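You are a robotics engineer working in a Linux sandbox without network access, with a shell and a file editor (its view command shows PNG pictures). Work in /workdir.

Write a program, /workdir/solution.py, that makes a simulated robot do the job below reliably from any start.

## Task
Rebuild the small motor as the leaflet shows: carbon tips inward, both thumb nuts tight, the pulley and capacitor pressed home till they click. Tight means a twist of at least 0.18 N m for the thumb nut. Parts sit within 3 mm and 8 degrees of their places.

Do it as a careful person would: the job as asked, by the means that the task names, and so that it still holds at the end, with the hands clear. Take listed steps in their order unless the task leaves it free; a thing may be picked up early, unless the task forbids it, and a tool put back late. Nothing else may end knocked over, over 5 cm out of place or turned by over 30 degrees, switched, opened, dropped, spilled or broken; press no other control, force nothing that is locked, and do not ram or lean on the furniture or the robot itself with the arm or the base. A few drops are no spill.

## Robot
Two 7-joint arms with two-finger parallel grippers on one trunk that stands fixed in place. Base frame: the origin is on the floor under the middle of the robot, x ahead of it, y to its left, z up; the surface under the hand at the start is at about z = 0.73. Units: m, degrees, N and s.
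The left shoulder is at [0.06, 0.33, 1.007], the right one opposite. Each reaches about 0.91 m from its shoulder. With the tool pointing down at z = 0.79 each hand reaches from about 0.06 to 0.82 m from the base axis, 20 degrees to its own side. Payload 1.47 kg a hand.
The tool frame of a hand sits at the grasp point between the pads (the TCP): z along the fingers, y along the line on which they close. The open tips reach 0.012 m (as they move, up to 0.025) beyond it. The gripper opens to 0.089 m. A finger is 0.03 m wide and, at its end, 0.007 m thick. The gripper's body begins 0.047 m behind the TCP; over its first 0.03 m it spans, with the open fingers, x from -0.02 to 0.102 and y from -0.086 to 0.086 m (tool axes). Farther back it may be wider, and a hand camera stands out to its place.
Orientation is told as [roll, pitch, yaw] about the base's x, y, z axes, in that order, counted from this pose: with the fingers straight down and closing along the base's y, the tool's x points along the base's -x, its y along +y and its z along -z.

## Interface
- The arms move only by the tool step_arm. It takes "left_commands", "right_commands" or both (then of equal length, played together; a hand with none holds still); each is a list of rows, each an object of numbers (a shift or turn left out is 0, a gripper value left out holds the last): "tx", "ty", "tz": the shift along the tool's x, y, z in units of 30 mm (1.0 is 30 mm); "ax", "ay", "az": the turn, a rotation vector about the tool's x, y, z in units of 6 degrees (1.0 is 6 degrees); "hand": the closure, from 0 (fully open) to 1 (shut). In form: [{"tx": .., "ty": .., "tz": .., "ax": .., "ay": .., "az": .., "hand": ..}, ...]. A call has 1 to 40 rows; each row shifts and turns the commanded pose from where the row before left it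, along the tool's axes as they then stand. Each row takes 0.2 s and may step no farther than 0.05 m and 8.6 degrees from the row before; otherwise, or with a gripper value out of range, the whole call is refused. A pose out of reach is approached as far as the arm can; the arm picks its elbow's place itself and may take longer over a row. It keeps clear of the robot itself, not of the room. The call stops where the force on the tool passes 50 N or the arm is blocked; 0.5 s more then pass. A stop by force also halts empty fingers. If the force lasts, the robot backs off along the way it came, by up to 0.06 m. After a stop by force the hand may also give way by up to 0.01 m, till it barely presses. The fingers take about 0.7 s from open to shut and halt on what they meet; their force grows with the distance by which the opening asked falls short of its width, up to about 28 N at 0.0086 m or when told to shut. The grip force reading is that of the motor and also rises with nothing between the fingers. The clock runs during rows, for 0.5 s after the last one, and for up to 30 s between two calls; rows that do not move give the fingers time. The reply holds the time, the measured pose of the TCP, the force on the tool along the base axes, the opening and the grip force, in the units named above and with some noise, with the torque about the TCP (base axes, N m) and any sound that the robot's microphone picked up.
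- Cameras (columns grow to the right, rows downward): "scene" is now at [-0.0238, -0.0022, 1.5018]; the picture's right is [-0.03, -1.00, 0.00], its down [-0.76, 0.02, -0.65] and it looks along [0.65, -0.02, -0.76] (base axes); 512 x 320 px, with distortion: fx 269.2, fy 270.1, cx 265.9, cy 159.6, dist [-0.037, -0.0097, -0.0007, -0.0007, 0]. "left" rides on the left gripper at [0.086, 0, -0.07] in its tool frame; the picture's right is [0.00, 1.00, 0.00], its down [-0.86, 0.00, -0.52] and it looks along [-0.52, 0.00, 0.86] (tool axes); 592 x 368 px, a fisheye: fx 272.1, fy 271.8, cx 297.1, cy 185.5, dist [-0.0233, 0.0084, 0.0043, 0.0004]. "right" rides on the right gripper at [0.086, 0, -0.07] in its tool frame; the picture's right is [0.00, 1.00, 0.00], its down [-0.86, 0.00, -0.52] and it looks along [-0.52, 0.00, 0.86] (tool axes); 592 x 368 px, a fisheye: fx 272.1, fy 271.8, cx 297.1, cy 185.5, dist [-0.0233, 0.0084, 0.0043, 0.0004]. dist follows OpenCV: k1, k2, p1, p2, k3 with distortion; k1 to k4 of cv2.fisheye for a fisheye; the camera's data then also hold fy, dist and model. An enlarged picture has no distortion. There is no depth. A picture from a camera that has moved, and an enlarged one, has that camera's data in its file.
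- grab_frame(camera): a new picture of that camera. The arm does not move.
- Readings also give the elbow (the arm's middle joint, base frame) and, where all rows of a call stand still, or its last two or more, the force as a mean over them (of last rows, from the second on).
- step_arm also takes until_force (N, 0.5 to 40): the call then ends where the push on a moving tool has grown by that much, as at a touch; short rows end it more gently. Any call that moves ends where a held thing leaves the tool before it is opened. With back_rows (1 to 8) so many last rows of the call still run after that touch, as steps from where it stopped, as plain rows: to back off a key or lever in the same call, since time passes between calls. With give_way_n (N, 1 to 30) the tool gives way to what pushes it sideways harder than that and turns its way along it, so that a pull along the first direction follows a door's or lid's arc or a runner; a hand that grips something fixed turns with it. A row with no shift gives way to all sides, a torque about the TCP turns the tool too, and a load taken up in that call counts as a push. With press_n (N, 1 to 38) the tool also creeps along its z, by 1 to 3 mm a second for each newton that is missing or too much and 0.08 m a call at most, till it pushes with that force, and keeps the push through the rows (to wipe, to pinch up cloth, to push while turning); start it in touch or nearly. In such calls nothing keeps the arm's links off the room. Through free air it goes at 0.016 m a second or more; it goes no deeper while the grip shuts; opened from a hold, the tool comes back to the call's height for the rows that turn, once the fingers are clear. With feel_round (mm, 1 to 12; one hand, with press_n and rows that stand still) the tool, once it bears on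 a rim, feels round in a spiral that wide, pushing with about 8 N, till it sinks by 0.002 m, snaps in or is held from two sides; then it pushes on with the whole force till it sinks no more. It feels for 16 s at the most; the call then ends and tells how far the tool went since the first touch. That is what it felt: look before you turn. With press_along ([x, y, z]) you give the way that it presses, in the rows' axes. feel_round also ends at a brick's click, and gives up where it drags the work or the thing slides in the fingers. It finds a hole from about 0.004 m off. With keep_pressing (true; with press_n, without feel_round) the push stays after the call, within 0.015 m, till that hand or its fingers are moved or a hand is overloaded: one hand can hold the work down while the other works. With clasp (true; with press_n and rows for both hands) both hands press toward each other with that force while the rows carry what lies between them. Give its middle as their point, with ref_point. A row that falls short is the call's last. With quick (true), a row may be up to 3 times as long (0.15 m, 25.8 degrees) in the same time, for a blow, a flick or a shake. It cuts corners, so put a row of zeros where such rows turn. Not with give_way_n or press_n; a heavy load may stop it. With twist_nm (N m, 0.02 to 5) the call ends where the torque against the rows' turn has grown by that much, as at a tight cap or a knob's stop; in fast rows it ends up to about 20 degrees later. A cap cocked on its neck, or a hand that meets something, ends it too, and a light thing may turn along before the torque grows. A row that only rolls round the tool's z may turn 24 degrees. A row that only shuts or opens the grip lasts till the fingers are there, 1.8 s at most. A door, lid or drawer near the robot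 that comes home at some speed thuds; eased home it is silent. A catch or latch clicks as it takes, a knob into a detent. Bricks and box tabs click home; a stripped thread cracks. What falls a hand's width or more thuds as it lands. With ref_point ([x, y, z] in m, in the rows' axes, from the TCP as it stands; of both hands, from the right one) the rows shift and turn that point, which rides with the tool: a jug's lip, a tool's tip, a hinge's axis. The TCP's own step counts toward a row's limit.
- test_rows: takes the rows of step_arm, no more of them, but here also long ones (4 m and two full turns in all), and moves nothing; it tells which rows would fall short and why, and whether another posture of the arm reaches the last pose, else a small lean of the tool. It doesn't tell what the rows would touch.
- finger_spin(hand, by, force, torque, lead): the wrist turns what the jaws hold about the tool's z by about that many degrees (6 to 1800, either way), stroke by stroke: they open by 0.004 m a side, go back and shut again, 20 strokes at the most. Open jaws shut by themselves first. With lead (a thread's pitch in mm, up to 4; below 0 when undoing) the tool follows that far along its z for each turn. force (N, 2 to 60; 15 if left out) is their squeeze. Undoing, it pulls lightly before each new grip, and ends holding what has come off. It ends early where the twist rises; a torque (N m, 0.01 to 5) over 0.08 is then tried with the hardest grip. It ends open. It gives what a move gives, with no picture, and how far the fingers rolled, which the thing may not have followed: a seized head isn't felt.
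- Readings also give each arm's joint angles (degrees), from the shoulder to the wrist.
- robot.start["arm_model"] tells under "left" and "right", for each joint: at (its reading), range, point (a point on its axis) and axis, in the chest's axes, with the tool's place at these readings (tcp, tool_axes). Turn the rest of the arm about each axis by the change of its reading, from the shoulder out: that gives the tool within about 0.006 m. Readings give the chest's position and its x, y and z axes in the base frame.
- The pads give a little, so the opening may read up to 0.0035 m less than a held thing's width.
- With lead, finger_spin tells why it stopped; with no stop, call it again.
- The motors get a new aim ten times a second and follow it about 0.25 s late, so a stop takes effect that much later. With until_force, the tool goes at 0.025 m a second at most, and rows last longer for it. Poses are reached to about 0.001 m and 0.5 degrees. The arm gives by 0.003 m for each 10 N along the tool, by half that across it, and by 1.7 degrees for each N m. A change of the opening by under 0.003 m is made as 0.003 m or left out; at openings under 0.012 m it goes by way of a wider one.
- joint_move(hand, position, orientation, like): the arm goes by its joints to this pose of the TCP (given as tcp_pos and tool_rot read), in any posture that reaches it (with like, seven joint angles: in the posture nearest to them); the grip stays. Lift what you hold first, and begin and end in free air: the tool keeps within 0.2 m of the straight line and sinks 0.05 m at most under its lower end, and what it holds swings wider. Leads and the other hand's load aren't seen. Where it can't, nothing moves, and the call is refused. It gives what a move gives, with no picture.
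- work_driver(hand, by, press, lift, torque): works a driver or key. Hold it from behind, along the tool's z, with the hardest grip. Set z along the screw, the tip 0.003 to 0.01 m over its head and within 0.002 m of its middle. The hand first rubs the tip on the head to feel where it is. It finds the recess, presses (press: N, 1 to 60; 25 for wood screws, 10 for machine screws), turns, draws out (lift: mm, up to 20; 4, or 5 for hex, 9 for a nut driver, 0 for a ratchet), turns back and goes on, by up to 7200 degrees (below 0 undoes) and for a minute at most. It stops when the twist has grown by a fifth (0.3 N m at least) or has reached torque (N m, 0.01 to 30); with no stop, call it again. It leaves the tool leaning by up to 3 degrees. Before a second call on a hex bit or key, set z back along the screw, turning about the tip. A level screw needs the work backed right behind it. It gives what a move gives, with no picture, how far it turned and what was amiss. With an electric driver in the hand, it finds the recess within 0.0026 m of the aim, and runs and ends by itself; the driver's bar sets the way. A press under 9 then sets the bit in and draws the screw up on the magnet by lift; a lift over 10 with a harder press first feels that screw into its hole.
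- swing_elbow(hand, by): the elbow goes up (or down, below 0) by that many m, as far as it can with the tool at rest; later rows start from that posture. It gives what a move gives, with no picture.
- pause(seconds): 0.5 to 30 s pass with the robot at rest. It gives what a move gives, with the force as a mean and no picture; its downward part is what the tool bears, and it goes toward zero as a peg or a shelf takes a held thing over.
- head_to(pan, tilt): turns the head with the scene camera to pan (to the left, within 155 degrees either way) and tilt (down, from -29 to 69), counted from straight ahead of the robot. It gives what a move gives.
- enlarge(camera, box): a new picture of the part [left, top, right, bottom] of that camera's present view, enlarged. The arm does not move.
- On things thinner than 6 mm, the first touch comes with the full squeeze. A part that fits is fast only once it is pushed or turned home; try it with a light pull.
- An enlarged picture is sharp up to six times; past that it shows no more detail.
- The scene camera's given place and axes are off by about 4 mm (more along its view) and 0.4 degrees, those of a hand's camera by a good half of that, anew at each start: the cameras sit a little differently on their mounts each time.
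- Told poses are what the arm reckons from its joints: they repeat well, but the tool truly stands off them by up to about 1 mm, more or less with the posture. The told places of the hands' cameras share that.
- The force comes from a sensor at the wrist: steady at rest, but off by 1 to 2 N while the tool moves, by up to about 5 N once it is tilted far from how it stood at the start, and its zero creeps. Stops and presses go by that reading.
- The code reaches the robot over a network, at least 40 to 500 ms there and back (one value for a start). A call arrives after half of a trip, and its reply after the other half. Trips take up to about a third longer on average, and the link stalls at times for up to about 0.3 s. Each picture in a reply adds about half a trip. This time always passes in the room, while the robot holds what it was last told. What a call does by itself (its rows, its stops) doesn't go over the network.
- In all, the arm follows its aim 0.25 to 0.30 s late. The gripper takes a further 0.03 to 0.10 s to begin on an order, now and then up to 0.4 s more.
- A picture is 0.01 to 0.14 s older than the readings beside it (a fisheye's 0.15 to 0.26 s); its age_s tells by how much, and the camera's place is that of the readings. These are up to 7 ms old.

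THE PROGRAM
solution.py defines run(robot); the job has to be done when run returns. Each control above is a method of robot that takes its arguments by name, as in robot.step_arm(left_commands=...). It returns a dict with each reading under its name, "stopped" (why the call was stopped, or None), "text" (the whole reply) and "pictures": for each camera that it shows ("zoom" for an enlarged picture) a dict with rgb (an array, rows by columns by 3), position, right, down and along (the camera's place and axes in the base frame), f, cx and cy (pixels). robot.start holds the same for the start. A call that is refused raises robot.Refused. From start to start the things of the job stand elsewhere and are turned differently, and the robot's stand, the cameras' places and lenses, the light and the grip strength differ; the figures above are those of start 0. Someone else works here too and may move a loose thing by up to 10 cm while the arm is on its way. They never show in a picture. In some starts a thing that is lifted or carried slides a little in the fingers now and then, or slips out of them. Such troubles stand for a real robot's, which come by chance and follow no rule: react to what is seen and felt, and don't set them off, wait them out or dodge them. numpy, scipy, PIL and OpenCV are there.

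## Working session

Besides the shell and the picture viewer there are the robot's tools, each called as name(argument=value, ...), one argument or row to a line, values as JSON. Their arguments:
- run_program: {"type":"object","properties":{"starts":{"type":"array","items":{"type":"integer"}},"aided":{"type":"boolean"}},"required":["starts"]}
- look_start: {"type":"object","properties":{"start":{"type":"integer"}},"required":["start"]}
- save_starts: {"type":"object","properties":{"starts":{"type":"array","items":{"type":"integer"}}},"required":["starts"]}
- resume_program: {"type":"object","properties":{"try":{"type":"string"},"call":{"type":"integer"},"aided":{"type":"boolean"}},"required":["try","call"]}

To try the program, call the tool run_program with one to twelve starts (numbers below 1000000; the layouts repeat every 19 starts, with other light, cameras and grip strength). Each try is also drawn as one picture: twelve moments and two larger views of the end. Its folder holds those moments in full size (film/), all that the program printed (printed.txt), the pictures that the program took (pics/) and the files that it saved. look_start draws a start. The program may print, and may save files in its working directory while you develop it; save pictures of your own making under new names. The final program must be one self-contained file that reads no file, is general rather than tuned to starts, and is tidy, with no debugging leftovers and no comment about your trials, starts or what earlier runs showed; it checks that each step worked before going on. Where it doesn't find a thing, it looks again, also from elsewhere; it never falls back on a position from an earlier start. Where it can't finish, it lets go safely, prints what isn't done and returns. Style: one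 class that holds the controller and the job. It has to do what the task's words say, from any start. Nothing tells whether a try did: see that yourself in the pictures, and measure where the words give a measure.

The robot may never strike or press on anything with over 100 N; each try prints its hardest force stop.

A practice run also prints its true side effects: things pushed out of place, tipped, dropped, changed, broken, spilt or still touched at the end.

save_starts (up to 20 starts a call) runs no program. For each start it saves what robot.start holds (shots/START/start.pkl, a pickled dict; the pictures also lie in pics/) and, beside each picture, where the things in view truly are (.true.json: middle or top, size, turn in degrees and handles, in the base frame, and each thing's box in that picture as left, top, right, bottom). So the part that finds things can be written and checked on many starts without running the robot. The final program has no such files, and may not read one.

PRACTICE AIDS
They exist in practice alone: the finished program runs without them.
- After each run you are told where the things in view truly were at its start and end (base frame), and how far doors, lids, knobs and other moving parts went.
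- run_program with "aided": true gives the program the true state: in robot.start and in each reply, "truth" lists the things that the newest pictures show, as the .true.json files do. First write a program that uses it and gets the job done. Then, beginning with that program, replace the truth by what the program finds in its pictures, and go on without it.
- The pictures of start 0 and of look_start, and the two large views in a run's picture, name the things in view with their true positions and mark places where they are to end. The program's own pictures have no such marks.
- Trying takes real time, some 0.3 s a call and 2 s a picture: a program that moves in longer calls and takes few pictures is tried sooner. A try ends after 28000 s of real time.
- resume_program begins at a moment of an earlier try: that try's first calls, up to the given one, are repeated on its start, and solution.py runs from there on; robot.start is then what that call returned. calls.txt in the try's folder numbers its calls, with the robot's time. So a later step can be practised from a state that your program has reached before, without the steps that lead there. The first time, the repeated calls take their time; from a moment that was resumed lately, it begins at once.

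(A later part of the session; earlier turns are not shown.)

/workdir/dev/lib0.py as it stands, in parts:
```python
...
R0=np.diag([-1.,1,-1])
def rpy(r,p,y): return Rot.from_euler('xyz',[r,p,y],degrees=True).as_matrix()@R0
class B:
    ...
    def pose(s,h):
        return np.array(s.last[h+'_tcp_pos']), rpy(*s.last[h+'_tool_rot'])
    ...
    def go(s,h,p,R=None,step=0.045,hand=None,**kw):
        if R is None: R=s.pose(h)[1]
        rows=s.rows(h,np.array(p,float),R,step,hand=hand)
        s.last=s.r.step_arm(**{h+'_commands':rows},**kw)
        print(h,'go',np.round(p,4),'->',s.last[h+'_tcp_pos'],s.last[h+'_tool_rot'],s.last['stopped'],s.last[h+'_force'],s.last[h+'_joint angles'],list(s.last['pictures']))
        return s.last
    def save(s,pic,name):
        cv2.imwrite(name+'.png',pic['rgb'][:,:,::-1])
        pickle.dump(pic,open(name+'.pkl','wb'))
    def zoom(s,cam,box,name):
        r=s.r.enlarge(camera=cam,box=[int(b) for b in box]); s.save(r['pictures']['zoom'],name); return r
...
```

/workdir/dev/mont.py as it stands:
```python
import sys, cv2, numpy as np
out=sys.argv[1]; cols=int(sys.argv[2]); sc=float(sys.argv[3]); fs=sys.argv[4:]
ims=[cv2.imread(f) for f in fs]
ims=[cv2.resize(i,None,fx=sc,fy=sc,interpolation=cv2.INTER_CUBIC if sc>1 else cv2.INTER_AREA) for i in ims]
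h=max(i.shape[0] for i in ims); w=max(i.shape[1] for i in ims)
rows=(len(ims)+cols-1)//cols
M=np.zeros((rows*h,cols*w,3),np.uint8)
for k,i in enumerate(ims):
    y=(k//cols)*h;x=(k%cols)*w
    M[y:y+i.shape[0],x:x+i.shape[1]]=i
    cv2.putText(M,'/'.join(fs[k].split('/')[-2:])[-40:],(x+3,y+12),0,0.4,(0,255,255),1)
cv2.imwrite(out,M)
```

run_program(
  starts=[0,1,2,3,4,5,6,7,8,9,10,11],
  aided=true,
)

```text
start 0: the program ran to its end; ended at 6 s after 6 calls; force stops 0; side effects: none; picture: runs/004_start0/film.png
truly, at the start (base frame, m): ball bearing middle [0.518, 0.108, 0.734], turned -177.0 degrees; ball bearing middle [0.519, -0.193, 0.745], turned -19.0 degrees; brush plate middle [0.54, 0.32, 0.751], turned -90.0 degrees; brush holder middle [0.453, 0.243, 0.747], turned -115.0 degrees; brush holder middle [0.617, 0.294, 0.747], turned -164.0 degrees; spacer sleeve middle [0.653, 0.414, 0.736], turned 0.0 degrees; spacer sleeve middle [0.469, 0.279, 0.754], turned 172.0 degrees; spacer sleeve middle [0.475, -0.157, 0.754], turned -131.0 degrees; spacer sleeve middle [0.561, -0.147, 0.754], turned -105.0 degrees; small stator middle [0.721, 0.29, 0.762], turned -169.0 degrees; wound rotor middle [0.739, -0.289, 0.8], turned -25.0 degrees; cooling fan middle [0.664, -0.344, 0.748], turned -91.0 degrees; bearing bracket middle [0.563, -0.304, 0.753], turned 91.0 degrees; washer middle [0.529, -0.241, 0.748], turned -91.0 degrees; washer middle [0.528, -0.291, 0.748], turned -91.0 degrees; thumb nut middle [0.469, -0.231, 0.747], turned 105.0 degrees
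truly, at the end (base frame, m): ball bearing middle [0.518, 0.108, 0.734], turned -177.0 degrees; ball bearing middle [0.519, -0.193, 0.745], turned -19.0 degrees; brush plate middle [0.54, 0.32, 0.751], turned -90.0 degrees; brush holder middle [0.453, 0.243, 0.747], turned -115.0 degrees; brush holder middle [0.617, 0.294, 0.747], turned -164.0 degrees; spacer sleeve middle [0.653, 0.414, 0.736], turned 0.0 degrees; spacer sleeve middle [0.469, 0.279, 0.754], turned 172.0 degrees; spacer sleeve middle [0.475, -0.157, 0.754], turned -131.0 degrees; spacer sleeve middle [0.561, -0.147, 0.754], turned -105.0 degrees; small stator middle [0.721, 0.29, 0.762], turned -169.0 degrees; wound rotor middle [0.739, -0.289, 0.8], turned -25.0 degrees; cooling fan middle [0.664, -0.344, 0.748], turned -91.0 degrees; bearing bracket middle [0.563, -0.304, 0.753], turned 91.0 degrees; washer middle [0.529, -0.241, 0.748], turned -91.0 degrees; washer middle [0.528, -0.291, 0.748], turned -91.0 degrees; thumb nut middle [0.469, -0.231, 0.747], turned 105.0 degrees

start 1: the program ran to its end; ended at 5 s after 6 calls; force stops 0; side effects: none; picture: runs/004_start1/film.png
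truly, at the start (base frame, m): ball bearing middle [0.649, 0.08, 0.743], turned -96.0 degrees; ball bearing middle [0.518, -0.387, 0.743], turned 140.0 degrees; brush plate middle [0.59, 0.27, 0.751], turned -90.0 degrees; brush holder middle [0.515, 0.263, 0.747], turned -117.0 degrees; brush holder middle [0.56, 0.157, 0.747], turned 176.0 degrees; spacer sleeve middle [0.488, 0.19, 0.745], turned 33.0 degrees; spacer sleeve middle [0.692, 0.065, 0.745], turned 28.0 degrees; spacer sleeve middle [0.679, -0.209, 0.754], turned -170.0 degrees; spacer sleeve middle [0.532, -0.19, 0.754], turned 80.0 degrees; small stator middle [0.753, 0.333, 0.762], turned 150.0 degrees; wound rotor middle [0.722, -0.474, 0.8], turned 94.0 degrees; cooling fan middle [0.73, -0.385, 0.748], turned -90.0 degrees; bearing bracket middle [0.629, -0.302, 0.755], turned 154.0 degrees; washer middle [0.593, -0.335, 0.748], turned -90.0 degrees; thumb nut middle [0.517, -0.232, 0.747], turned 0.0 degrees; thumb nut middle [0.547, -0.335, 0.747], turned -90.0 degrees
truly, at the end (base frame, m): ball bearing middle [0.649, 0.08, 0.743], turned -96.0 degrees; ball bearing middle [0.518, -0.387, 0.743], turned 140.0 degrees; brush plate middle [0.59, 0.27, 0.751], turned -90.0 degrees; brush holder middle [0.515, 0.263, 0.747], turned -117.0 degrees; brush holder middle [0.56, 0.157, 0.747], turned 176.0 degrees; spacer sleeve middle [0.488, 0.19, 0.745], turned 33.0 degrees; spacer sleeve middle [0.692, 0.065, 0.745], turned 28.0 degrees; spacer sleeve middle [0.679, -0.209, 0.754], turned -170.0 degrees; spacer sleeve middle [0.532, -0.19, 0.754], turned 80.0 degrees; small stator middle [0.753, 0.333, 0.762], turned 150.0 degrees; wound rotor middle [0.722, -0.474, 0.8], turned 94.0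 degrees; cooling fan middle [0.73, -0.385, 0.748], turned -90.0 degrees; bearing bracket middle [0.629, -0.302, 0.755], turned 154.0 degrees; washer middle [0.593, -0.335, 0.748], turned -90.0 degrees; thumb nut middle [0.517, -0.232, 0.747], turned 0.0 degrees; thumb nut middle [0.547, -0.335, 0.747], turned -90.0 degrees

start 2: the program ran to its end; ended at 6 s after 6 calls; force stops 0; side effects: none; picture: runs/004_start2/film.png
truly, at the start (base frame, m): ball bearing middle [0.514, 0.328, 0.743], turned -154.0 degrees; ball bearing middle [0.557, -0.02, 0.743], turned 66.0 degrees; brush plate middle [0.484, 0.442, 0.751], turned -83.0 degrees; brush holder middle [0.393, 0.445, 0.746], turned 97.0 degrees; brush holder middle [0.467, 0.355, 0.747], turned -176.0 degrees; spacer sleeve middle [0.522, 0.28, 0.754], turned 165.0 degrees; spacer sleeve middle [0.419, 0.368, 0.754], turned 67.0 degrees; spacer sleeve middle [0.427, -0.04, 0.754], turned -55.0 degrees; spacer sleeve middle [0.493, -0.256, 0.754], turned 62.0 degrees; small stator middle [0.619, 0.542, 0.758], turned 33.0 degrees; wound rotor middle [0.668, -0.28, 0.8], turned 14.0 degrees; cooling fan middle [0.632, -0.199, 0.748], turned -89.0 degrees; bearing bracket middle [0.551, -0.166, 0.753], turned -89.0 degrees; washer middle [0.493, -0.102, 0.748], turned -89.0 degrees; washer middle [0.494, -0.152, 0.748], turned -89.0 degrees; thumb nut middle [0.447, -0.102, 0.747], turned -89.0 degrees
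truly, at the end (base frame, m): ball bearing middle [0.514, 0.328, 0.743], turned -154.0 degrees; ball bearing middle [0.557, -0.02, 0.743], turned 66.0 degrees; brush plate middle [0.484, 0.442, 0.751], turned -83.0 degrees; brush holder middle [0.393, 0.445, 0.746], turned 97.0 degrees; brush holder middle [0.467, 0.355, 0.747], turned -176.0 degrees; spacer sleeve middle [0.522, 0.28, 0.754], turned 165.0 degrees; spacer sleeve middle [0.419, 0.368, 0.754], turned 67.0 degrees; spacer sleeve middle [0.427, -0.04, 0.754], turned -55.0 degrees; spacer sleeve middle [0.493, -0.256, 0.754], turned 62.0 degrees; small stator middle [0.619, 0.542, 0.758], turned 33.0 degrees; wound rotor middle [0.668, -0.28, 0.8], turned 14.0 degrees; cooling fan middle [0.632, -0.199, 0.748], turned -89.0 degrees; bearing bracket middle [0.551, -0.166, 0.753], turned -89.0 degrees; washer middle [0.493, -0.102, 0.748], turned -89.0 degrees; washer middle [0.494, -0.152, 0.748], turned -89.0 degrees; thumb nut middle [0.447, -0.102, 0.747], turned -89.0 degrees

start 3: the program ran to its end; ended at 6 s after 6 calls; force stops 0; side effects: none; picture: runs/004_start3/film.png
truly, at the start (base frame, m): ball bearing middle [0.515, 0.069, 0.739], turned -121.0 degrees; ball bearing middle [0.676, -0.244, 0.743], turned -153.0 degrees; brush plate middle [0.59, 0.27, 0.751], turned -90.0 degrees; brush holder middle [0.651, 0.185, 0.747], turned -89.0 degrees; brush holder middle [0.487, 0.215, 0.736], turned -25.0 degrees; spacer sleeve middle [0.519, 0.186, 0.754], turned -3.0 degrees; spacer sleeve middle [0.656, 0.066, 0.745], turned -80.0 degrees; spacer sleeve middle [0.637, -0.298, 0.754], turned 88.0 degrees; spacer sleeve middle [0.512, -0.457, 0.736],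 turned 1.0 degrees; small stator middle [0.786, 0.325, 0.758], turned 120.0 degrees; wound rotor middle [0.781, -0.452, 0.8], turned -53.0 degrees; cooling fan middle [0.73, -0.385, 0.748], turned -90.0 degrees; bearing bracket middle [0.65, -0.397, 0.751], turned 110.0 degrees; washer middle [0.593, -0.285, 0.748], turned -90.0 degrees; washer middle [0.593, -0.335, 0.748], turned -90.0 degrees; thumb nut middle [0.527, -0.295, 0.747], turned -173.0 degrees
truly, at the end (base frame, m): ball bearing middle [0.515, 0.069, 0.739], turned -121.0 degrees; ball bearing middle [0.676, -0.244, 0.743], turned -153.0 degrees; brush plate middle [0.59, 0.27, 0.751], turned -90.0 degrees; brush holder middle [0.651, 0.185, 0.747], turned -89.0 degrees; brush holder middle [0.487, 0.215, 0.736], turned -25.0 degrees; spacer sleeve middle [0.519, 0.186, 0.754], turned -3.0 degrees; spacer sleeve middle [0.656, 0.066, 0.745], turned -80.0 degrees; spacer sleeve middle [0.637, -0.298, 0.754], turned 88.0 degrees; spacer sleeve middle [0.512, -0.457, 0.736], turned 1.0 degrees; small stator middle [0.786, 0.325, 0.758], turned 120.0 degrees; wound rotor middle [0.781, -0.452, 0.8], turned -53.0 degrees; cooling fan middle [0.73, -0.385, 0.748], turned -90.0 degrees; bearing bracket middle [0.65, -0.397, 0.751], turned 110.0 degrees; washer middle [0.593, -0.285, 0.748], turned -90.0 degrees; washer middle [0.593, -0.335, 0.748], turned -90.0 degrees; thumb nut middle [0.527, -0.295, 0.747], turned -173.0 degrees

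start 4: the program ran to its end; ended at 7 s after 6 calls; force stops 0; side effects: none; picture: runs/004_start4/film.png
truly, at the start (base frame, m): ball bearing middle [0.42, 0.143, 0.743], turned -95.0 degrees; ball bearing middle [0.518, -0.209, 0.743], turned 121.0 degrees; brush plate middle [0.49, 0.27, 0.751], turned -90.0 degrees; brush holder middle [0.55, 0.127, 0.747], turned 32.0 degrees; brush holder middle [0.379, 0.062, 0.738], turned -175.0 degrees; spacer sleeve middle [0.476, 0.082, 0.754], turned -17.0 degrees; spacer sleeve middle [0.568, 0.315, 0.754], turned -32.0 degrees; spacer sleeve middle [0.554, -0.256, 0.754], turned 69.0 degrees; spacer sleeve middle [0.386, -0.186, 0.745], turned -161.0 degrees; small stator middle [0.655, 0.322, 0.762], turned -137.0 degrees; wound rotor middle [0.684, -0.284, 0.809], turned -30.0 degrees; cooling fan middle [0.639, -0.382, 0.748], turned -91.0 degrees; bearing bracket middle [0.56, -0.345, 0.753], turned -91.0 degrees; washer middle [0.504, -0.279, 0.748], turned -91.0 degrees; washer middle [0.503, -0.329, 0.748], turned -91.0 degrees; thumb nut middle [0.436, -0.243, 0.747], turned -142.0 degrees
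truly, at the end (base frame, m): ball bearing middle [0.42, 0.143, 0.743], turned -95.0 degrees; ball bearing middle [0.518, -0.209, 0.743], turned 121.0 degrees; brush plate middle [0.49, 0.27, 0.751], turned -90.0 degrees; brush holder middle [0.55, 0.127, 0.747], turned 32.0 degrees; brush holder middle [0.379, 0.062, 0.738], turned -175.0 degrees; spacer sleeve middle [0.476, 0.082, 0.754], turned -17.0 degrees; spacer sleeve middle [0.568, 0.315, 0.754], turned -32.0 degrees; spacer sleeve middle [0.554, -0.256, 0.754], turned 69.0 degrees; spacer sleeve middle [0.386, -0.186, 0.745], turned -161.0 degrees; small stator middle [0.655, 0.322, 0.762], turned -137.0 degrees; wound rotor middle [0.684, -0.284, 0.809], turned -30.0 degrees; cooling fan middle [0.639, -0.382, 0.748], turned -91.0 degrees; bearing bracket middle [0.56, -0.345, 0.753], turned -91.0 degrees; washer middle [0.504, -0.279, 0.748], turned -91.0 degrees; washer middle [0.503, -0.329, 0.748], turned -91.0 degrees; thumb nut middle [0.436, -0.243, 0.747], turned -142.0 degrees

start 5: the program ran to its end; ended at 6 s after 6 calls; force stops 0; side effects: none; picture: runs/004_start5/film.png
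truly, at the start (base frame, m): ball bearing middle [0.578, 0.243, 0.745], turned 132.0 degrees; ball bearing middle [0.638, -0.134, 0.743], turned -175.0 degrees; brush plate middle [0.628, 0.393, 0.751], turned -94.0 degrees; brush holder middle [0.546, 0.386, 0.747], turned 142.0 degrees; brush holder middle [0.659, 0.204, 0.747], turned 25.0 degrees; spacer sleeve middle [0.566, 0.313, 0.754], turned -178.0 degrees; spacer sleeve middle [0.707, 0.211, 0.754], turned -135.0 degrees; spacer sleeve middle [0.562, -0.288, 0.754], turned 156.0 degrees; spacer sleeve middle [0.601, -0.091, 0.754], turned 126.0 degrees; small stator middle [0.781, 0.446, 0.762], turned 77.0 degrees; wound rotor middle [0.836, -0.204, 0.8], turned -120.0 degrees; cooling fan middle [0.765, -0.288, 0.748], turned -94.0 degrees; bearing bracket middle [0.688, -0.248, 0.753], turned -94.0 degrees; washer middle [0.635, -0.18, 0.748], turned -94.0 degrees; washer middle [0.632, -0.23, 0.748], turned -94.0 degrees; thumb nut middle [0.698, -0.108, 0.747], turned 35.0 degrees
truly, at the end (base frame, m): ball bearing middle [0.578, 0.243, 0.745], turned 132.0 degrees; ball bearing middle [0.638, -0.134, 0.743], turned -175.0 degrees; brush plate middle [0.628, 0.393, 0.751], turned -94.0 degrees; brush holder middle [0.546, 0.386, 0.747], turned 142.0 degrees; brush holder middle [0.659, 0.204, 0.747], turned 25.0 degrees; spacer sleeve middle [0.566, 0.313, 0.754], turned -178.0 degrees; spacer sleeve middle [0.707, 0.211, 0.754], turned -135.0 degrees; spacer sleeve middle [0.562, -0.288, 0.754], turned 156.0 degrees; spacer sleeve middle [0.601, -0.091, 0.754], turned 126.0 degrees; small stator middle [0.781, 0.446, 0.762], turned 77.0 degrees; wound rotor middle [0.836, -0.204, 0.8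], turned -120.0 degrees; cooling fan middle [0.765, -0.288, 0.748], turned -94.0 degrees; bearing bracket middle [0.688, -0.248, 0.753], turned -94.0 degrees; washer middle [0.635, -0.18, 0.748], turned -94.0 degrees; washer middle [0.632, -0.23, 0.748], turned -94.0 degrees; thumb nut middle [0.698, -0.108, 0.747], turned 35.0 degrees

start 6: the program ran to its end; ended at 8 s after 6 calls; force stops 0; side effects: none; picture: runs/004_start6/film.png
truly, at the start (base frame, m): ball bearing middle [0.386, 0.26, 0.734], turned 41.0 degrees; ball bearing middle [0.473, -0.155, 0.743], turned 84.0 degrees; brush plate middle [0.49, 0.37, 0.751], turned -90.0 degrees; brush holder middle [0.508, 0.231, 0.747], turned 6.0 degrees; brush holder middle [0.465, 0.258, 0.747], turned 93.0 degrees; spacer sleeve middle [0.399, 0.162, 0.745], turned 99.0 degrees; spacer sleeve middle [0.573, 0.297, 0.754], turned -104.0 degrees; spacer sleeve middle [0.51, -0.132, 0.754], turned -94.0 degrees; spacer sleeve middle [0.475, -0.062, 0.745], turned 52.0 degrees; small stator middle [0.658, 0.417, 0.762], turned -71.0 degrees; wound rotor middle [0.696, -0.235, 0.8], turned -19.0 degrees; cooling fan middle [0.63, -0.297, 0.748], turned -90.0 degrees; bearing bracket middle [0.549, -0.262, 0.753], turned -90.0 degrees; washer middle [0.492, -0.197, 0.748], turned -90.0 degrees; washer middle [0.492, -0.247, 0.748], turned -90.0 degrees; thumb nut middle [0.412, -0.154, 0.747], turned -26.0 degrees
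truly, at the end (base frame, m): ball bearing middle [0.386, 0.26, 0.734], turned 41.0 degrees; ball bearing middle [0.473, -0.155, 0.743], turned 84.0 degrees; brush plate middle [0.49, 0.37, 0.751], turned -90.0 degrees; brush holder middle [0.508, 0.231, 0.747], turned 6.0 degrees; brush holder middle [0.465, 0.258, 0.747], turned 93.0 degrees; spacer sleeve middle [0.399, 0.162, 0.745], turned 99.0 degrees; spacer sleeve middle [0.573, 0.297, 0.754], turned -104.0 degrees; spacer sleeve middle [0.51, -0.132, 0.754], turned -94.0 degrees; spacer sleeve middle [0.475, -0.062, 0.745], turned 52.0 degrees; small stator middle [0.658, 0.417, 0.762], turned -71.0 degrees; wound rotor middle [0.696, -0.235, 0.8], turned -19.0 degrees; cooling fan middle [0.63, -0.297, 0.748], turned -90.0 degrees; bearing bracket middle [0.549, -0.262, 0.753], turned -90.0 degrees; washer middle [0.492, -0.197, 0.748], turned -90.0 degrees; washer middle [0.492, -0.247, 0.748], turned -90.0 degrees; thumb nut middle [0.412, -0.154, 0.747], turned -26.0 degrees

start 7: the program ran to its end; ended at 6 s after 6 calls; force stops 0; side effects: none; picture: runs/004_start7/film.png
truly, at the start (base frame, m): ball bearing middle [0.631, 0.246, 0.743], turned 155.0 degrees; ball bearing middle [0.599, -0.054, 0.743], turned -176.0 degrees; brush plate middle [0.59, 0.42, 0.751], turned -90.0 degrees; brush holder middle [0.515, 0.221, 0.744], turned -157.0 degrees; brush holder middle [0.588, 0.323, 0.747], turned -66.0 degrees; spacer sleeve middle [0.68, 0.212, 0.745], turned -177.0 degrees; spacer sleeve middle [0.494, 0.323, 0.745], turned 131.0 degrees; spacer sleeve middle [0.677, -0.111, 0.754], turned -40.0 degrees; spacer sleeve middle [0.673, -0.037, 0.754], turned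 176.0 degrees; small stator middle [0.777, 0.419, 0.762], turned -123.0 degrees; wound rotor middle [0.864, -0.117, 0.749], turned -89.0 degrees; cooling fan middle [0.728, -0.235, 0.748], turned -92.0 degrees; bearing bracket middle [0.649, -0.197, 0.753], turned -92.0 degrees; washer middle [0.595, -0.13, 0.748], turned -92.0 degrees; washer middle [0.593, -0.179, 0.748], turned -92.0 degrees; thumb nut middle [0.52, -0.144, 0.747], turned 31.0 degrees
truly, at the end (base frame, m): ball bearing middle [0.631, 0.246, 0.743], turned 155.0 degrees; ball bearing middle [0.599, -0.054, 0.743], turned -176.0 degrees; brush plate middle [0.59, 0.42, 0.751], turned -90.0 degrees; brush holder middle [0.515, 0.221, 0.744], turned -157.0 degrees; brush holder middle [0.588, 0.323, 0.747], turned -66.0 degrees; spacer sleeve middle [0.68, 0.212, 0.745], turned -177.0 degrees; spacer sleeve middle [0.494, 0.323, 0.745], turned 131.0 degrees; spacer sleeve middle [0.677, -0.111, 0.754], turned -40.0 degrees; spacer sleeve middle [0.673, -0.037, 0.754], turned 176.0 degrees; small stator middle [0.777, 0.419, 0.762], turned -123.0 degrees; wound rotor middle [0.864, -0.117, 0.749], turned -89.0 degrees; cooling fan middle [0.728, -0.235, 0.748], turned -92.0 degrees; bearing bracket middle [0.649, -0.197, 0.753], turned -92.0 degrees; washer middle [0.595, -0.13, 0.748], turned -92.0 degrees; washer middle [0.593, -0.179, 0.748], turned -92.0 degrees; thumb nut middle [0.52, -0.144, 0.747], turned 31.0 degrees

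start 8: the program ran to its end; ended at 8 s after 6 calls; force stops 0; side effects: none; picture: runs/004_start8/film.png
truly, at the start (base frame, m): ball bearing middle [0.385, 0.179, 0.734], turned 64.0 degrees; ball bearing middle [0.45, -0.177, 0.745], turned 30.0 degrees; brush plate middle [0.49, 0.32, 0.751], turned -90.0 degrees; brush holder middle [0.576, 0.215, 0.747], turned 57.0 degrees; brush holder middle [0.415, 0.103, 0.738], turned 103.0 degrees; spacer sleeve middle [0.459, 0.213, 0.754], turned -73.0 degrees; spacer sleeve middle [0.488, 0.135, 0.754], turned -153.0 degrees; spacer sleeve middle [0.535, -0.17, 0.754], turned -90.0 degrees; spacer sleeve middle [0.387, -0.157, 0.736], turned 86.0 degrees; small stator middle [0.667, 0.352, 0.762], turned -67.0 degrees; wound rotor middle [0.626, -0.199, 0.809], turned -90.0 degrees; cooling fan middle [0.63, -0.335, 0.748], turned -90.0 degrees; bearing bracket middle [0.531, -0.294, 0.753], turned -58.0 degrees; washer middle [0.493, -0.235, 0.748], turned -90.0 degrees; washer middle [0.493, -0.285, 0.748], turned -90.0 degrees; thumb nut middle [0.447, -0.347, 0.747], turned 137.0 degrees
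truly, at the end (base frame, m): ball bearing middle [0.385, 0.179, 0.734], turned 64.0 degrees; ball bearing middle [0.45, -0.177, 0.745], turned 30.0 degrees; brush plate middle [0.49, 0.32, 0.751], turned -90.0 degrees; brush holder middle [0.576, 0.215, 0.747], turned 57.0 degrees; brush holder middle [0.415, 0.103, 0.738], turned 103.0 degrees; spacer sleeve middle [0.459, 0.213, 0.754], turned -73.0 degrees; spacer sleeve middle [0.488, 0.135, 0.754], turned -153.0 degrees; spacer sleeve middle [0.535, -0.17, 0.754], turned -90.0 degrees; spacer sleeve middle [0.387, -0.157, 0.736], turned 86.0 degrees; small stator middle [0.667, 0.352, 0.762], turned -67.0 degrees; wound rotor middle [0.626, -0.199, 0.809], turned -90.0 degrees; cooling fan middle [0.63, -0.335, 0.748], turned -90.0 degrees; bearing bracket middle [0.531, -0.294, 0.753], turned -58.0 degrees; washer middle [0.493, -0.235, 0.748], turned -90.0 degrees; washer middle [0.493, -0.285, 0.748], turned -90.0 degrees; thumb nut middle [0.447, -0.347, 0.747], turned 137.0 degrees

start 9: the program ran to its end; ended at 5 s after 6 calls; force stops 0; side effects: none; picture: runs/004_start9/film.png
truly, at the start (base frame, m): ball bearing middle [0.489, 0.305, 0.739], turned 62.0 degrees; ball bearing middle [0.641, -0.288, 0.743], turned 60.0 degrees; brush plate middle [0.586, 0.293, 0.751], turned -88.0 degrees; brush holder middle [0.508, 0.108, 0.747], turned -166.0 degrees; brush holder middle [0.702, 0.11, 0.747], turned -91.0 degrees; spacer sleeve middle [0.657, 0.175, 0.754], turned 89.0 degrees; spacer sleeve middle [0.516, 0.205, 0.754], turned 6.0 degrees; spacer sleeve middle [0.553, -0.223, 0.754], turned 100.0 degrees; spacer sleeve middle [0.488, -0.245, 0.736], turned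 79.0 degrees; small stator middle [0.738, 0.345, 0.762], turned 40.0 degrees; wound rotor middle [0.786, -0.425, 0.8], turned -64.0 degrees; cooling fan middle [0.719, -0.419, 0.748], turned -96.0 degrees; bearing bracket middle [0.643, -0.376, 0.753], turned -96.0 degrees; washer middle [0.593, -0.305, 0.748], turned -96.0 degrees; washer middle [0.588, -0.355, 0.748], turned -96.0 degrees; thumb nut middle [0.547, -0.301, 0.747], turned -96.0 degrees
truly, at the end (base frame, m): ball bearing middle [0.489, 0.305, 0.739], turned 62.0 degrees; ball bearing middle [0.641, -0.288, 0.743], turned 60.0 degrees; brush plate middle [0.586, 0.293, 0.751], turned -88.0 degrees; brush holder middle [0.508, 0.108, 0.747], turned -166.0 degrees; brush holder middle [0.702, 0.11, 0.747], turned -91.0 degrees; spacer sleeve middle [0.657, 0.175, 0.754], turned 89.0 degrees; spacer sleeve middle [0.516, 0.205, 0.754], turned 6.0 degrees; spacer sleeve middle [0.553, -0.223, 0.754], turned 100.0 degrees; spacer sleeve middle [0.488, -0.245, 0.736], turned 79.0 degrees; small stator middle [0.738, 0.345, 0.762], turned 40.0 degrees; wound rotor middle [0.786, -0.425, 0.8], turned -64.0 degrees; cooling fan middle [0.719, -0.419, 0.748], turned -96.0 degrees; bearing bracket middle [0.643, -0.376, 0.753], turned -96.0 degrees; washer middle [0.593, -0.305, 0.748], turned -96.0 degrees; washer middle [0.588, -0.355, 0.748], turned -96.0 degrees; thumb nut middle [0.547, -0.301, 0.747], turned -96.0 degrees

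start 10: the program ran to its end; ended at 5 s after 6 calls; force stops 0; side effects: none; picture: runs/004_start10/film.png
truly, at the start (base frame, m): ball bearing middle [0.407, 0.254, 0.734], turned 28.0 degrees; ball bearing middle [0.423, -0.034, 0.743], turned 147.0 degrees; brush plate middle [0.485, 0.495, 0.751], turned -90.0 degrees; brush holder middle [0.387, 0.45, 0.742], turned -123.0 degrees; brush holder middle [0.41, 0.403, 0.747], turned 162.0 degrees; spacer sleeve middle [0.553, 0.537, 0.754], turned -165.0 degrees; spacer sleeve middle [0.53, 0.415, 0.754], turned 2.0 degrees; spacer sleeve middle [0.513, -0.026, 0.754], turned 83.0 degrees; spacer sleeve middle [0.412, 0.036, 0.745], turned 26.0 degrees; small stator middle [0.665, 0.535, 0.762], turned -10.0 degrees; wound rotor middle [0.657, -0.073, 0.809], turned -90.0 degrees; cooling fan middle [0.614, -0.211, 0.748], turned -93.0 degrees; bearing bracket middle [0.536, -0.171, 0.753], turned -93.0 degrees; washer middle [0.483, -0.103, 0.748], turned -93.0 degrees; washer middle [0.48, -0.153, 0.748], turned -93.0 degrees; thumb nut middle [0.437, -0.1, 0.747], turned -93.0 degrees
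truly, at the end (base frame, m): ball bearing middle [0.407, 0.254, 0.734], turned 28.0 degrees; ball bearing middle [0.423, -0.034, 0.743], turned 147.0 degrees; brush plate middle [0.485, 0.495, 0.751], turned -90.0 degrees; brush holder middle [0.387, 0.45, 0.742], turned -123.0 degrees; brush holder middle [0.41, 0.403, 0.747], turned 162.0 degrees; spacer sleeve middle [0.553, 0.537, 0.754], turned -165.0 degrees; spacer sleeve middle [0.53, 0.415, 0.754], turned 2.0 degrees; spacer sleeve middle [0.513, -0.026, 0.754], turned 83.0 degrees; spacer sleeve middle [0.412, 0.036, 0.745], turned 26.0 degrees; small stator middle [0.665, 0.535, 0.762], turned -10.0 degrees; wound rotor middle [0.657, -0.073, 0.809], turned -90.0 degrees; cooling fan middle [0.614, -0.211, 0.748], turned -93.0 degrees; bearing bracket middle [0.536, -0.171, 0.753], turned -93.0 degrees; washer middle [0.483, -0.103, 0.748], turned -93.0 degrees; washer middle [0.48, -0.153, 0.748], turned -93.0 degrees; thumb nut middle [0.437, -0.1, 0.747], turned -93.0 degrees

start 11: the program ran to its end; ended at 6 s after 6 calls; force stops 0; side effects: none; picture: runs/004_start11/film.png
truly, at the start (base frame, m): ball bearing middle [0.399, 0.301, 0.741], turned -146.0 degrees; ball bearing middle [0.47, -0.17, 0.746], turned -90.0 degrees; brush plate middle [0.49, 0.32, 0.751], turned -90.0 degrees; brush holder middle [0.491, 0.174, 0.747], turned -114.0 degrees; brush holder middle [0.461, 0.108, 0.738], turned 128.0 degrees; spacer sleeve middle [0.446, 0.241, 0.754], turned -150.0 degrees; spacer sleeve middle [0.376, 0.239, 0.745], turned -134.0 degrees; spacer sleeve middle [0.499, -0.346, 0.754], turned 99.0 degrees; spacer sleeve middle [0.484, -0.112, 0.745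], turned -106.0 degrees; small stator middle [0.626, 0.285, 0.762], turned -60.0 degrees; wound rotor middle [0.704, -0.19, 0.8], turned 14.0 degrees; cooling fan middle [0.63, -0.335, 0.748], turned -90.0 degrees; bearing bracket middle [0.514, -0.26, 0.755], turned -90.0 degrees; washer middle [0.492, -0.235, 0.748], turned -92.0 degrees; washer middle [0.493, -0.285, 0.748], turned -90.0 degrees; thumb nut middle [0.516, -0.157, 0.747], turned -16.0 degrees
truly, at the end (base frame, m): ball bearing middle [0.399, 0.301, 0.741], turned -146.0 degrees; ball bearing middle [0.47, -0.17, 0.746], turned -90.0 degrees; brush plate middle [0.49, 0.32, 0.751], turned -90.0 degrees; brush holder middle [0.491, 0.174, 0.747], turned -114.0 degrees; brush holder middle [0.461, 0.108, 0.738], turned 128.0 degrees; spacer sleeve middle [0.446, 0.241, 0.754], turned -150.0 degrees; spacer sleeve middle [0.376, 0.239, 0.745], turned -134.0 degrees; spacer sleeve middle [0.499, -0.346, 0.754], turned 99.0 degrees; spacer sleeve middle [0.484, -0.112, 0.745], turned -106.0 degrees; small stator middle [0.626, 0.285, 0.762], turned -60.0 degrees; wound rotor middle [0.704, -0.19, 0.8], turned 14.0 degrees; cooling fan middle [0.63, -0.335, 0.748], turned -90.0 degrees; bearing bracket middle [0.514, -0.26, 0.755], turned -90.0 degrees; washer middle [0.492, -0.235, 0.748], turned -92.0 degrees; washer middle [0.493, -0.285, 0.748], turned -90.0 degrees; thumb nut middle [0.516, -0.157, 0.747], turned -16.0 degrees
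```

```bash
cd /workdir; fs=""; for s in 1 2 3 4; do fs="$fs runs/004_start$s/zL.png runs/004_start$s/zC.png runs/004_start$s/zR.png"; done; python3 dev/mont.py /tmp/m.png 3 1 $fs;  fs=""; for s in 5 7 9 10; do fs="$fs runs/004_start$s/zL.png runs/004_start$s/zC.png runs/004_start$s/zR.png"; done; python3 dev/mont.py /tmp/m2.png 3 1 $fs
```

```text
(no output)
```

View /tmp/m.png

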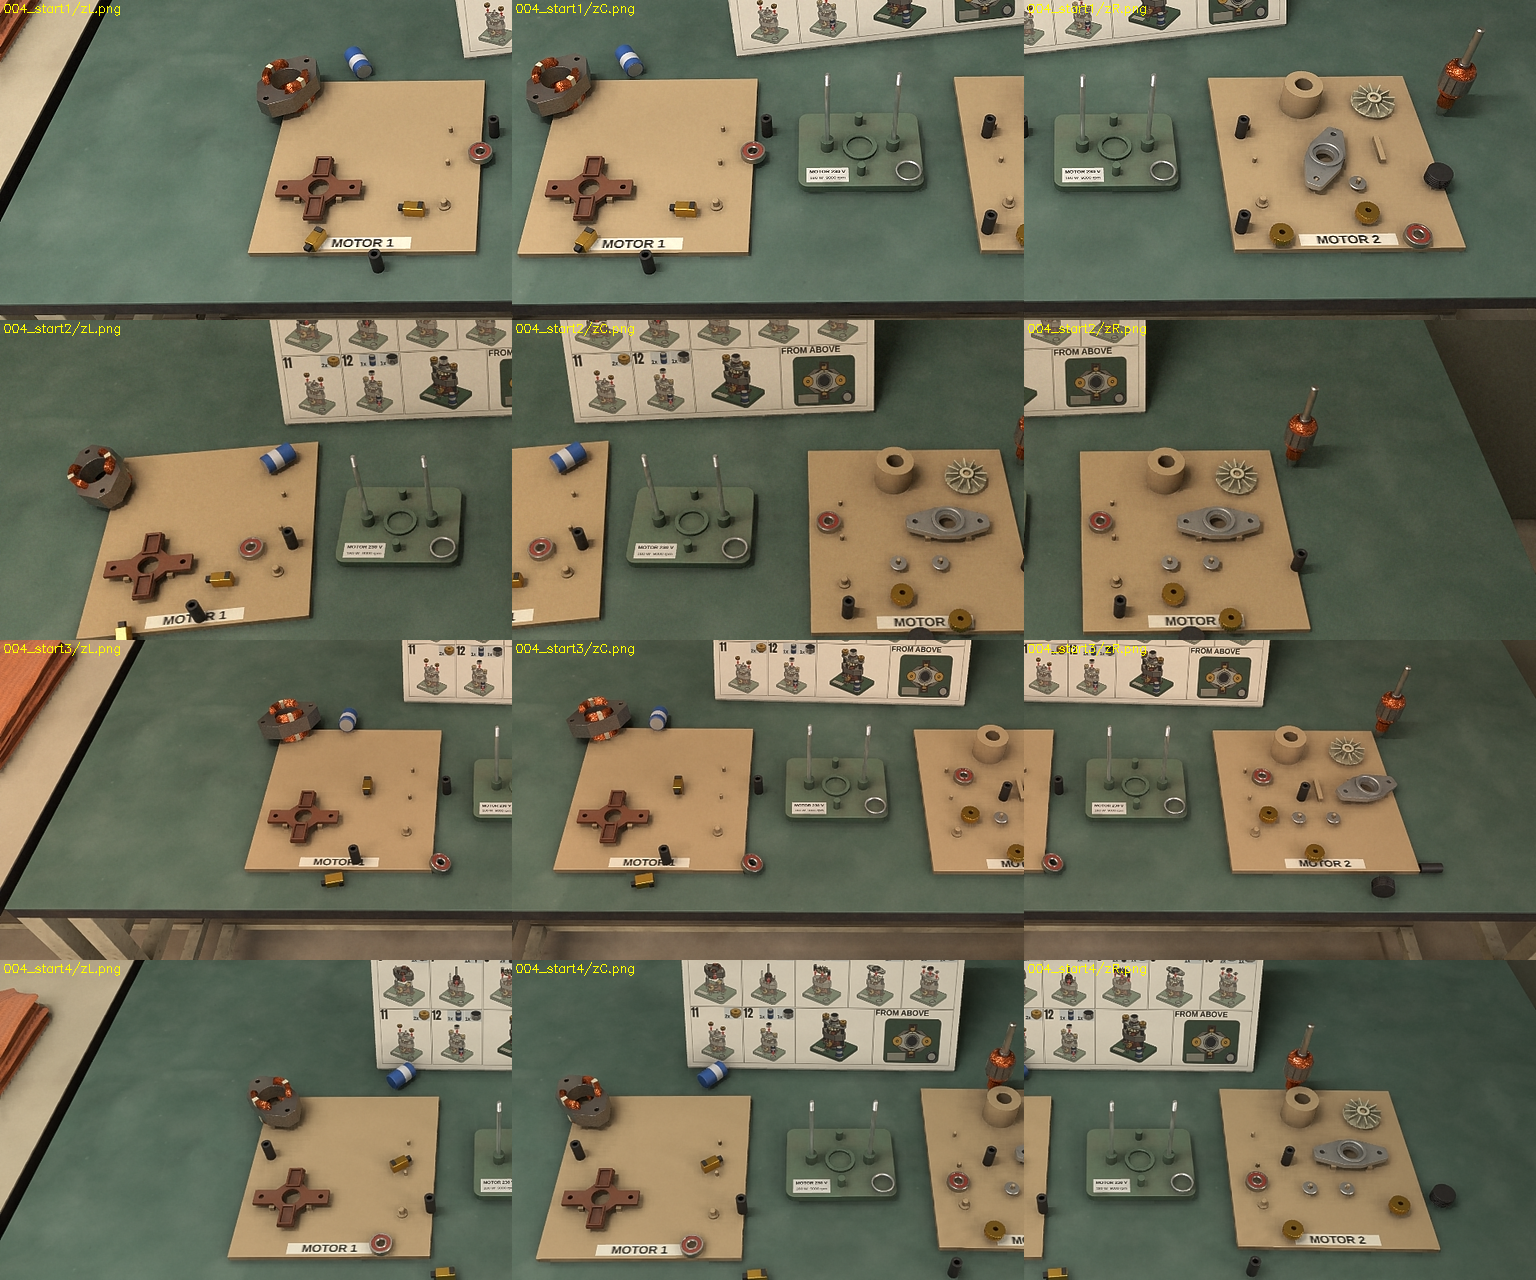

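View /tmp/m2.png

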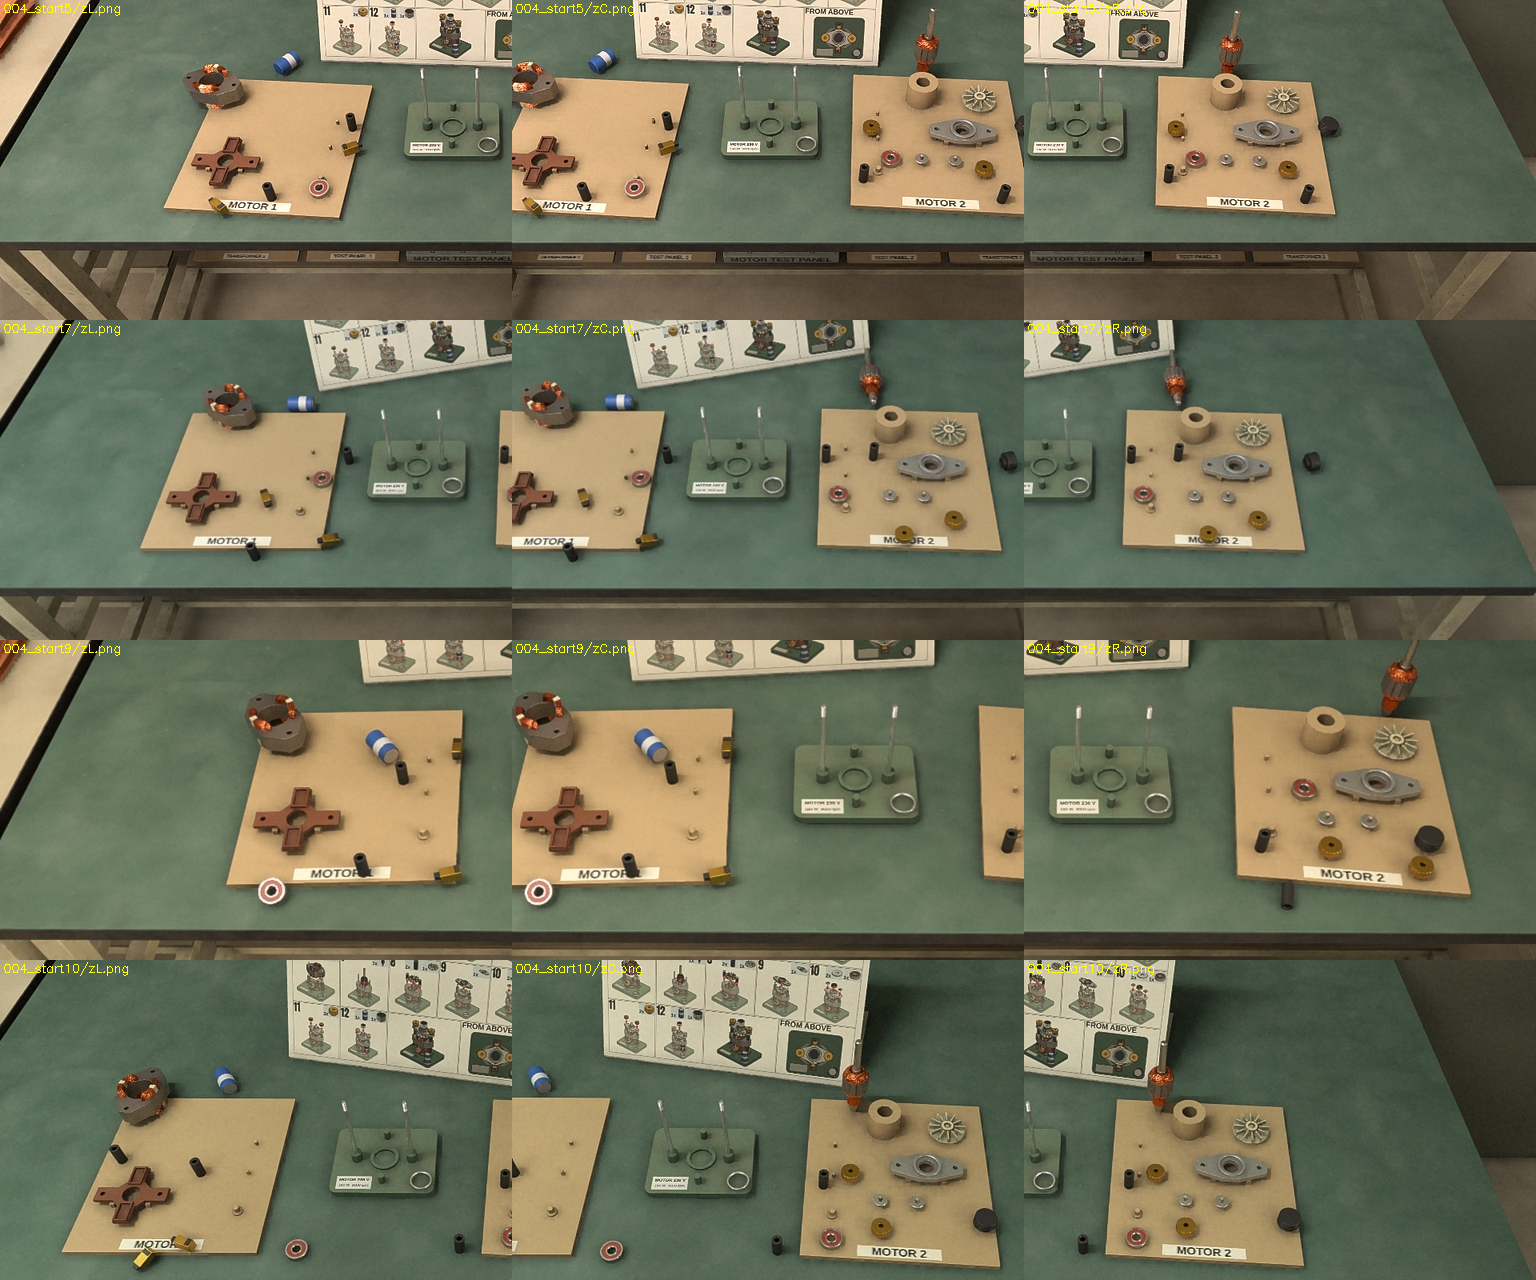

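```bash
cd /workdir; cat >> dev/lib0.py <<'EOF'
CP=np.array([0.086,0,-0.07]); CA=np.array([-0.517,0,0.856])
def Rtool(yaw,lean):
    # lean>0: camera side raised (fingers point toward camera side)
    return Rot.from_euler('z',yaw,degrees=True).as_matrix()@Rot.from_euler('y',lean,degrees=True).as_matrix()@R0
def fish(pic,P):
    d=np.array(P)-pic['position']; x,y,z=d@pic['right'],d@pic['down'],d@pic['along']
    r=np.hypot(x,y); t=np.arctan2(r,z); k=pic['dist']; td=t*(1+k[0]*t**2+k[1]*t**4+k[2]*t**6+k[3]*t**8)
    return pic['cx']+pic['f']*td*x/max(r,1e-9), pic['cy']+pic['fy']*td*y/max(r,1e-9)
def view(b,h,P,yaw,lean,dist,name,size=0.1,safe=0.98):
    R=Rtool(yaw,lean); P=np.array(P,float)
    p=P-dist*(R@CA)-R@CP
    p0,Ra=b.pose(h)
    if np.linalg.norm(p-p0)>1e-3:
        if safe:
            if p0[2]<safe-0.005: b.go(h,[p0[0],p0[1],safe])
            b.go(h,[p[0],p[1],max(safe,p[2])],R)
        b.go(h,p,R)
        if np.linalg.norm(b.pose(h)[0]-p)>0.005: print('SHORT',name,b.pose(h)[0]-p)
    w=max(99,272*size/dist); hh=w*368/592
    r=b.zoom(h,[297-w/2,185-hh/2,297+w/2,185+hh/2],name)
    pic=r['pictures']['zoom']; pic['tcp']=b.pose(h); pic['hand']=h; pic['truth']=r.get('truth'); b.save(pic,name)
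    return r
EOF
sed -i 's/^        print(h,.go.,np.round/        if s.last["stopped"] or getattr(s,"v",0): print(h,"go",np.round/' dev/lib0.py
cat dev/lib0.py > solution.py; cat >> solution.py <<'EOF'
def run(robot):
    b=B(robot)
    b.go('right',[0.3,-0.45,1.05],rpy(0,0,0))
    C=[0.615,0.0,0.745]
    r=view(b,'left',C,0,31,0.29,'b_top',0.22); print(r['text'],{k:v for k,v in r['pictures']['zoom'].items() if k not in('rgb','truth')},r['pictures']['zoom']['rgb'].shape)
    print([ (t['name'],t['centre'],t['size']) for t in r['truth']])
    view(b,'left',[0.615,0,0.79],0,-15,0.27,'b_front',0.28)
    view(b,'left',[0.615,0,0.745],0,-10,0.2,'b_front2',0.16)
    view(b,'left',[0.615,0,0.79],-90,-15,0.27,'b_side',0.28)
    view(b,'left',[0.54,0.32,0.751],0,31,0.17,'plate_top',0.18)
    view(b,'left',[0.54,0.32,0.751],0,-12,0.17,'plate_obl',0.14)
    view(b,'left',[0.617,0.294,0.747],0,31,0.16,'hold_top',0.06)
    view(b,'left',[0.617,0.294,0.747],16,-20,0.16,'hold_o1',0.06)
    view(b,'left',[0.617,0.294,0.747],-50,-20,0.16,'hold_o2',0.06)
    view(b,'left',[0.721,0.29,0.762],0,31,0.19,'stat_top',0.17)
    view(b,'left',[0.721,0.29,0.762],0,-20,0.18,'stat_o1',0.14)
    view(b,'left',[0.721,0.29,0.762],-70,-20,0.18,'stat_o2',0.14)
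    view(b,'left',[0.518,0.108,0.734],0,31,0.16,'bear_top',0.06)
    view(b,'left',[0.518,0.108,0.734],0,-15,0.16,'bear_o',0.06)
    view(b,'left',[0.469,0.279,0.754],0,31,0.16,'slv_top',0.06)
    view(b,'left',[0.469,0.279,0.754],0,-15,0.16,'slv_o',0.06)
    r=view(b,'left',[0.745,0.165,0.75],0,31,0.17,'cap_top',0.09)
    print([ (t['name'],t['centre'],t['size'],t['yaw'],t['tilt']) for t in r['truth']])
    view(b,'left',[0.745,0.165,0.75],-50,-15,0.17,'cap_o',0.09)
    b.go('left',[0.4,0.3,1.05]); b.go('left',[0.3,0.45,1.05],rpy(0,0,0))
    view(b,'right',[0.739,-0.289,0.8],0,-25,0.24,'rot_o',0.25)
    view(b,'right',[0.739,-0.289,0.77],70,-25,0.22,'rot_o2',0.13)
    view(b,'right',[0.664,-0.344,0.748],0,31,0.17,'fan_top',0.1)
    view(b,'right',[0.664,-0.344,0.748],0,-18,0.17,'fan_o',0.08)
    view(b,'right',[0.563,-0.304,0.753],0,31,0.17,'brk_top',0.13)
    view(b,'right',[0.563,-0.304,0.753],0,-15,0.17,'brk_o',0.13)
    view(b,'right',[0.529,-0.241,0.748],0,31,0.16,'wash_top',0.06)
    view(b,'right',[0.529,-0.241,0.748],0,-20,0.16,'wash_o',0.06)
    view(b,'right',[0.469,-0.231,0.747],0,31,0.16,'nut_top',0.06)
    view(b,'right',[0.469,-0.231,0.747],0,-18,0.16,'nut_o',0.06)
    r=view(b,'right',[0.46,-0.44,0.745],0,31,0.17,'pul_top',0.09)
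    print([ (t['name'],t['centre'],t['size'],t['yaw'],t['tilt']) for t in r['truth']])
    view(b,'right',[0.46,-0.44,0.745],0,-15,0.17,'pul_o',0.09)
EOF
```

```text
(no output)
```

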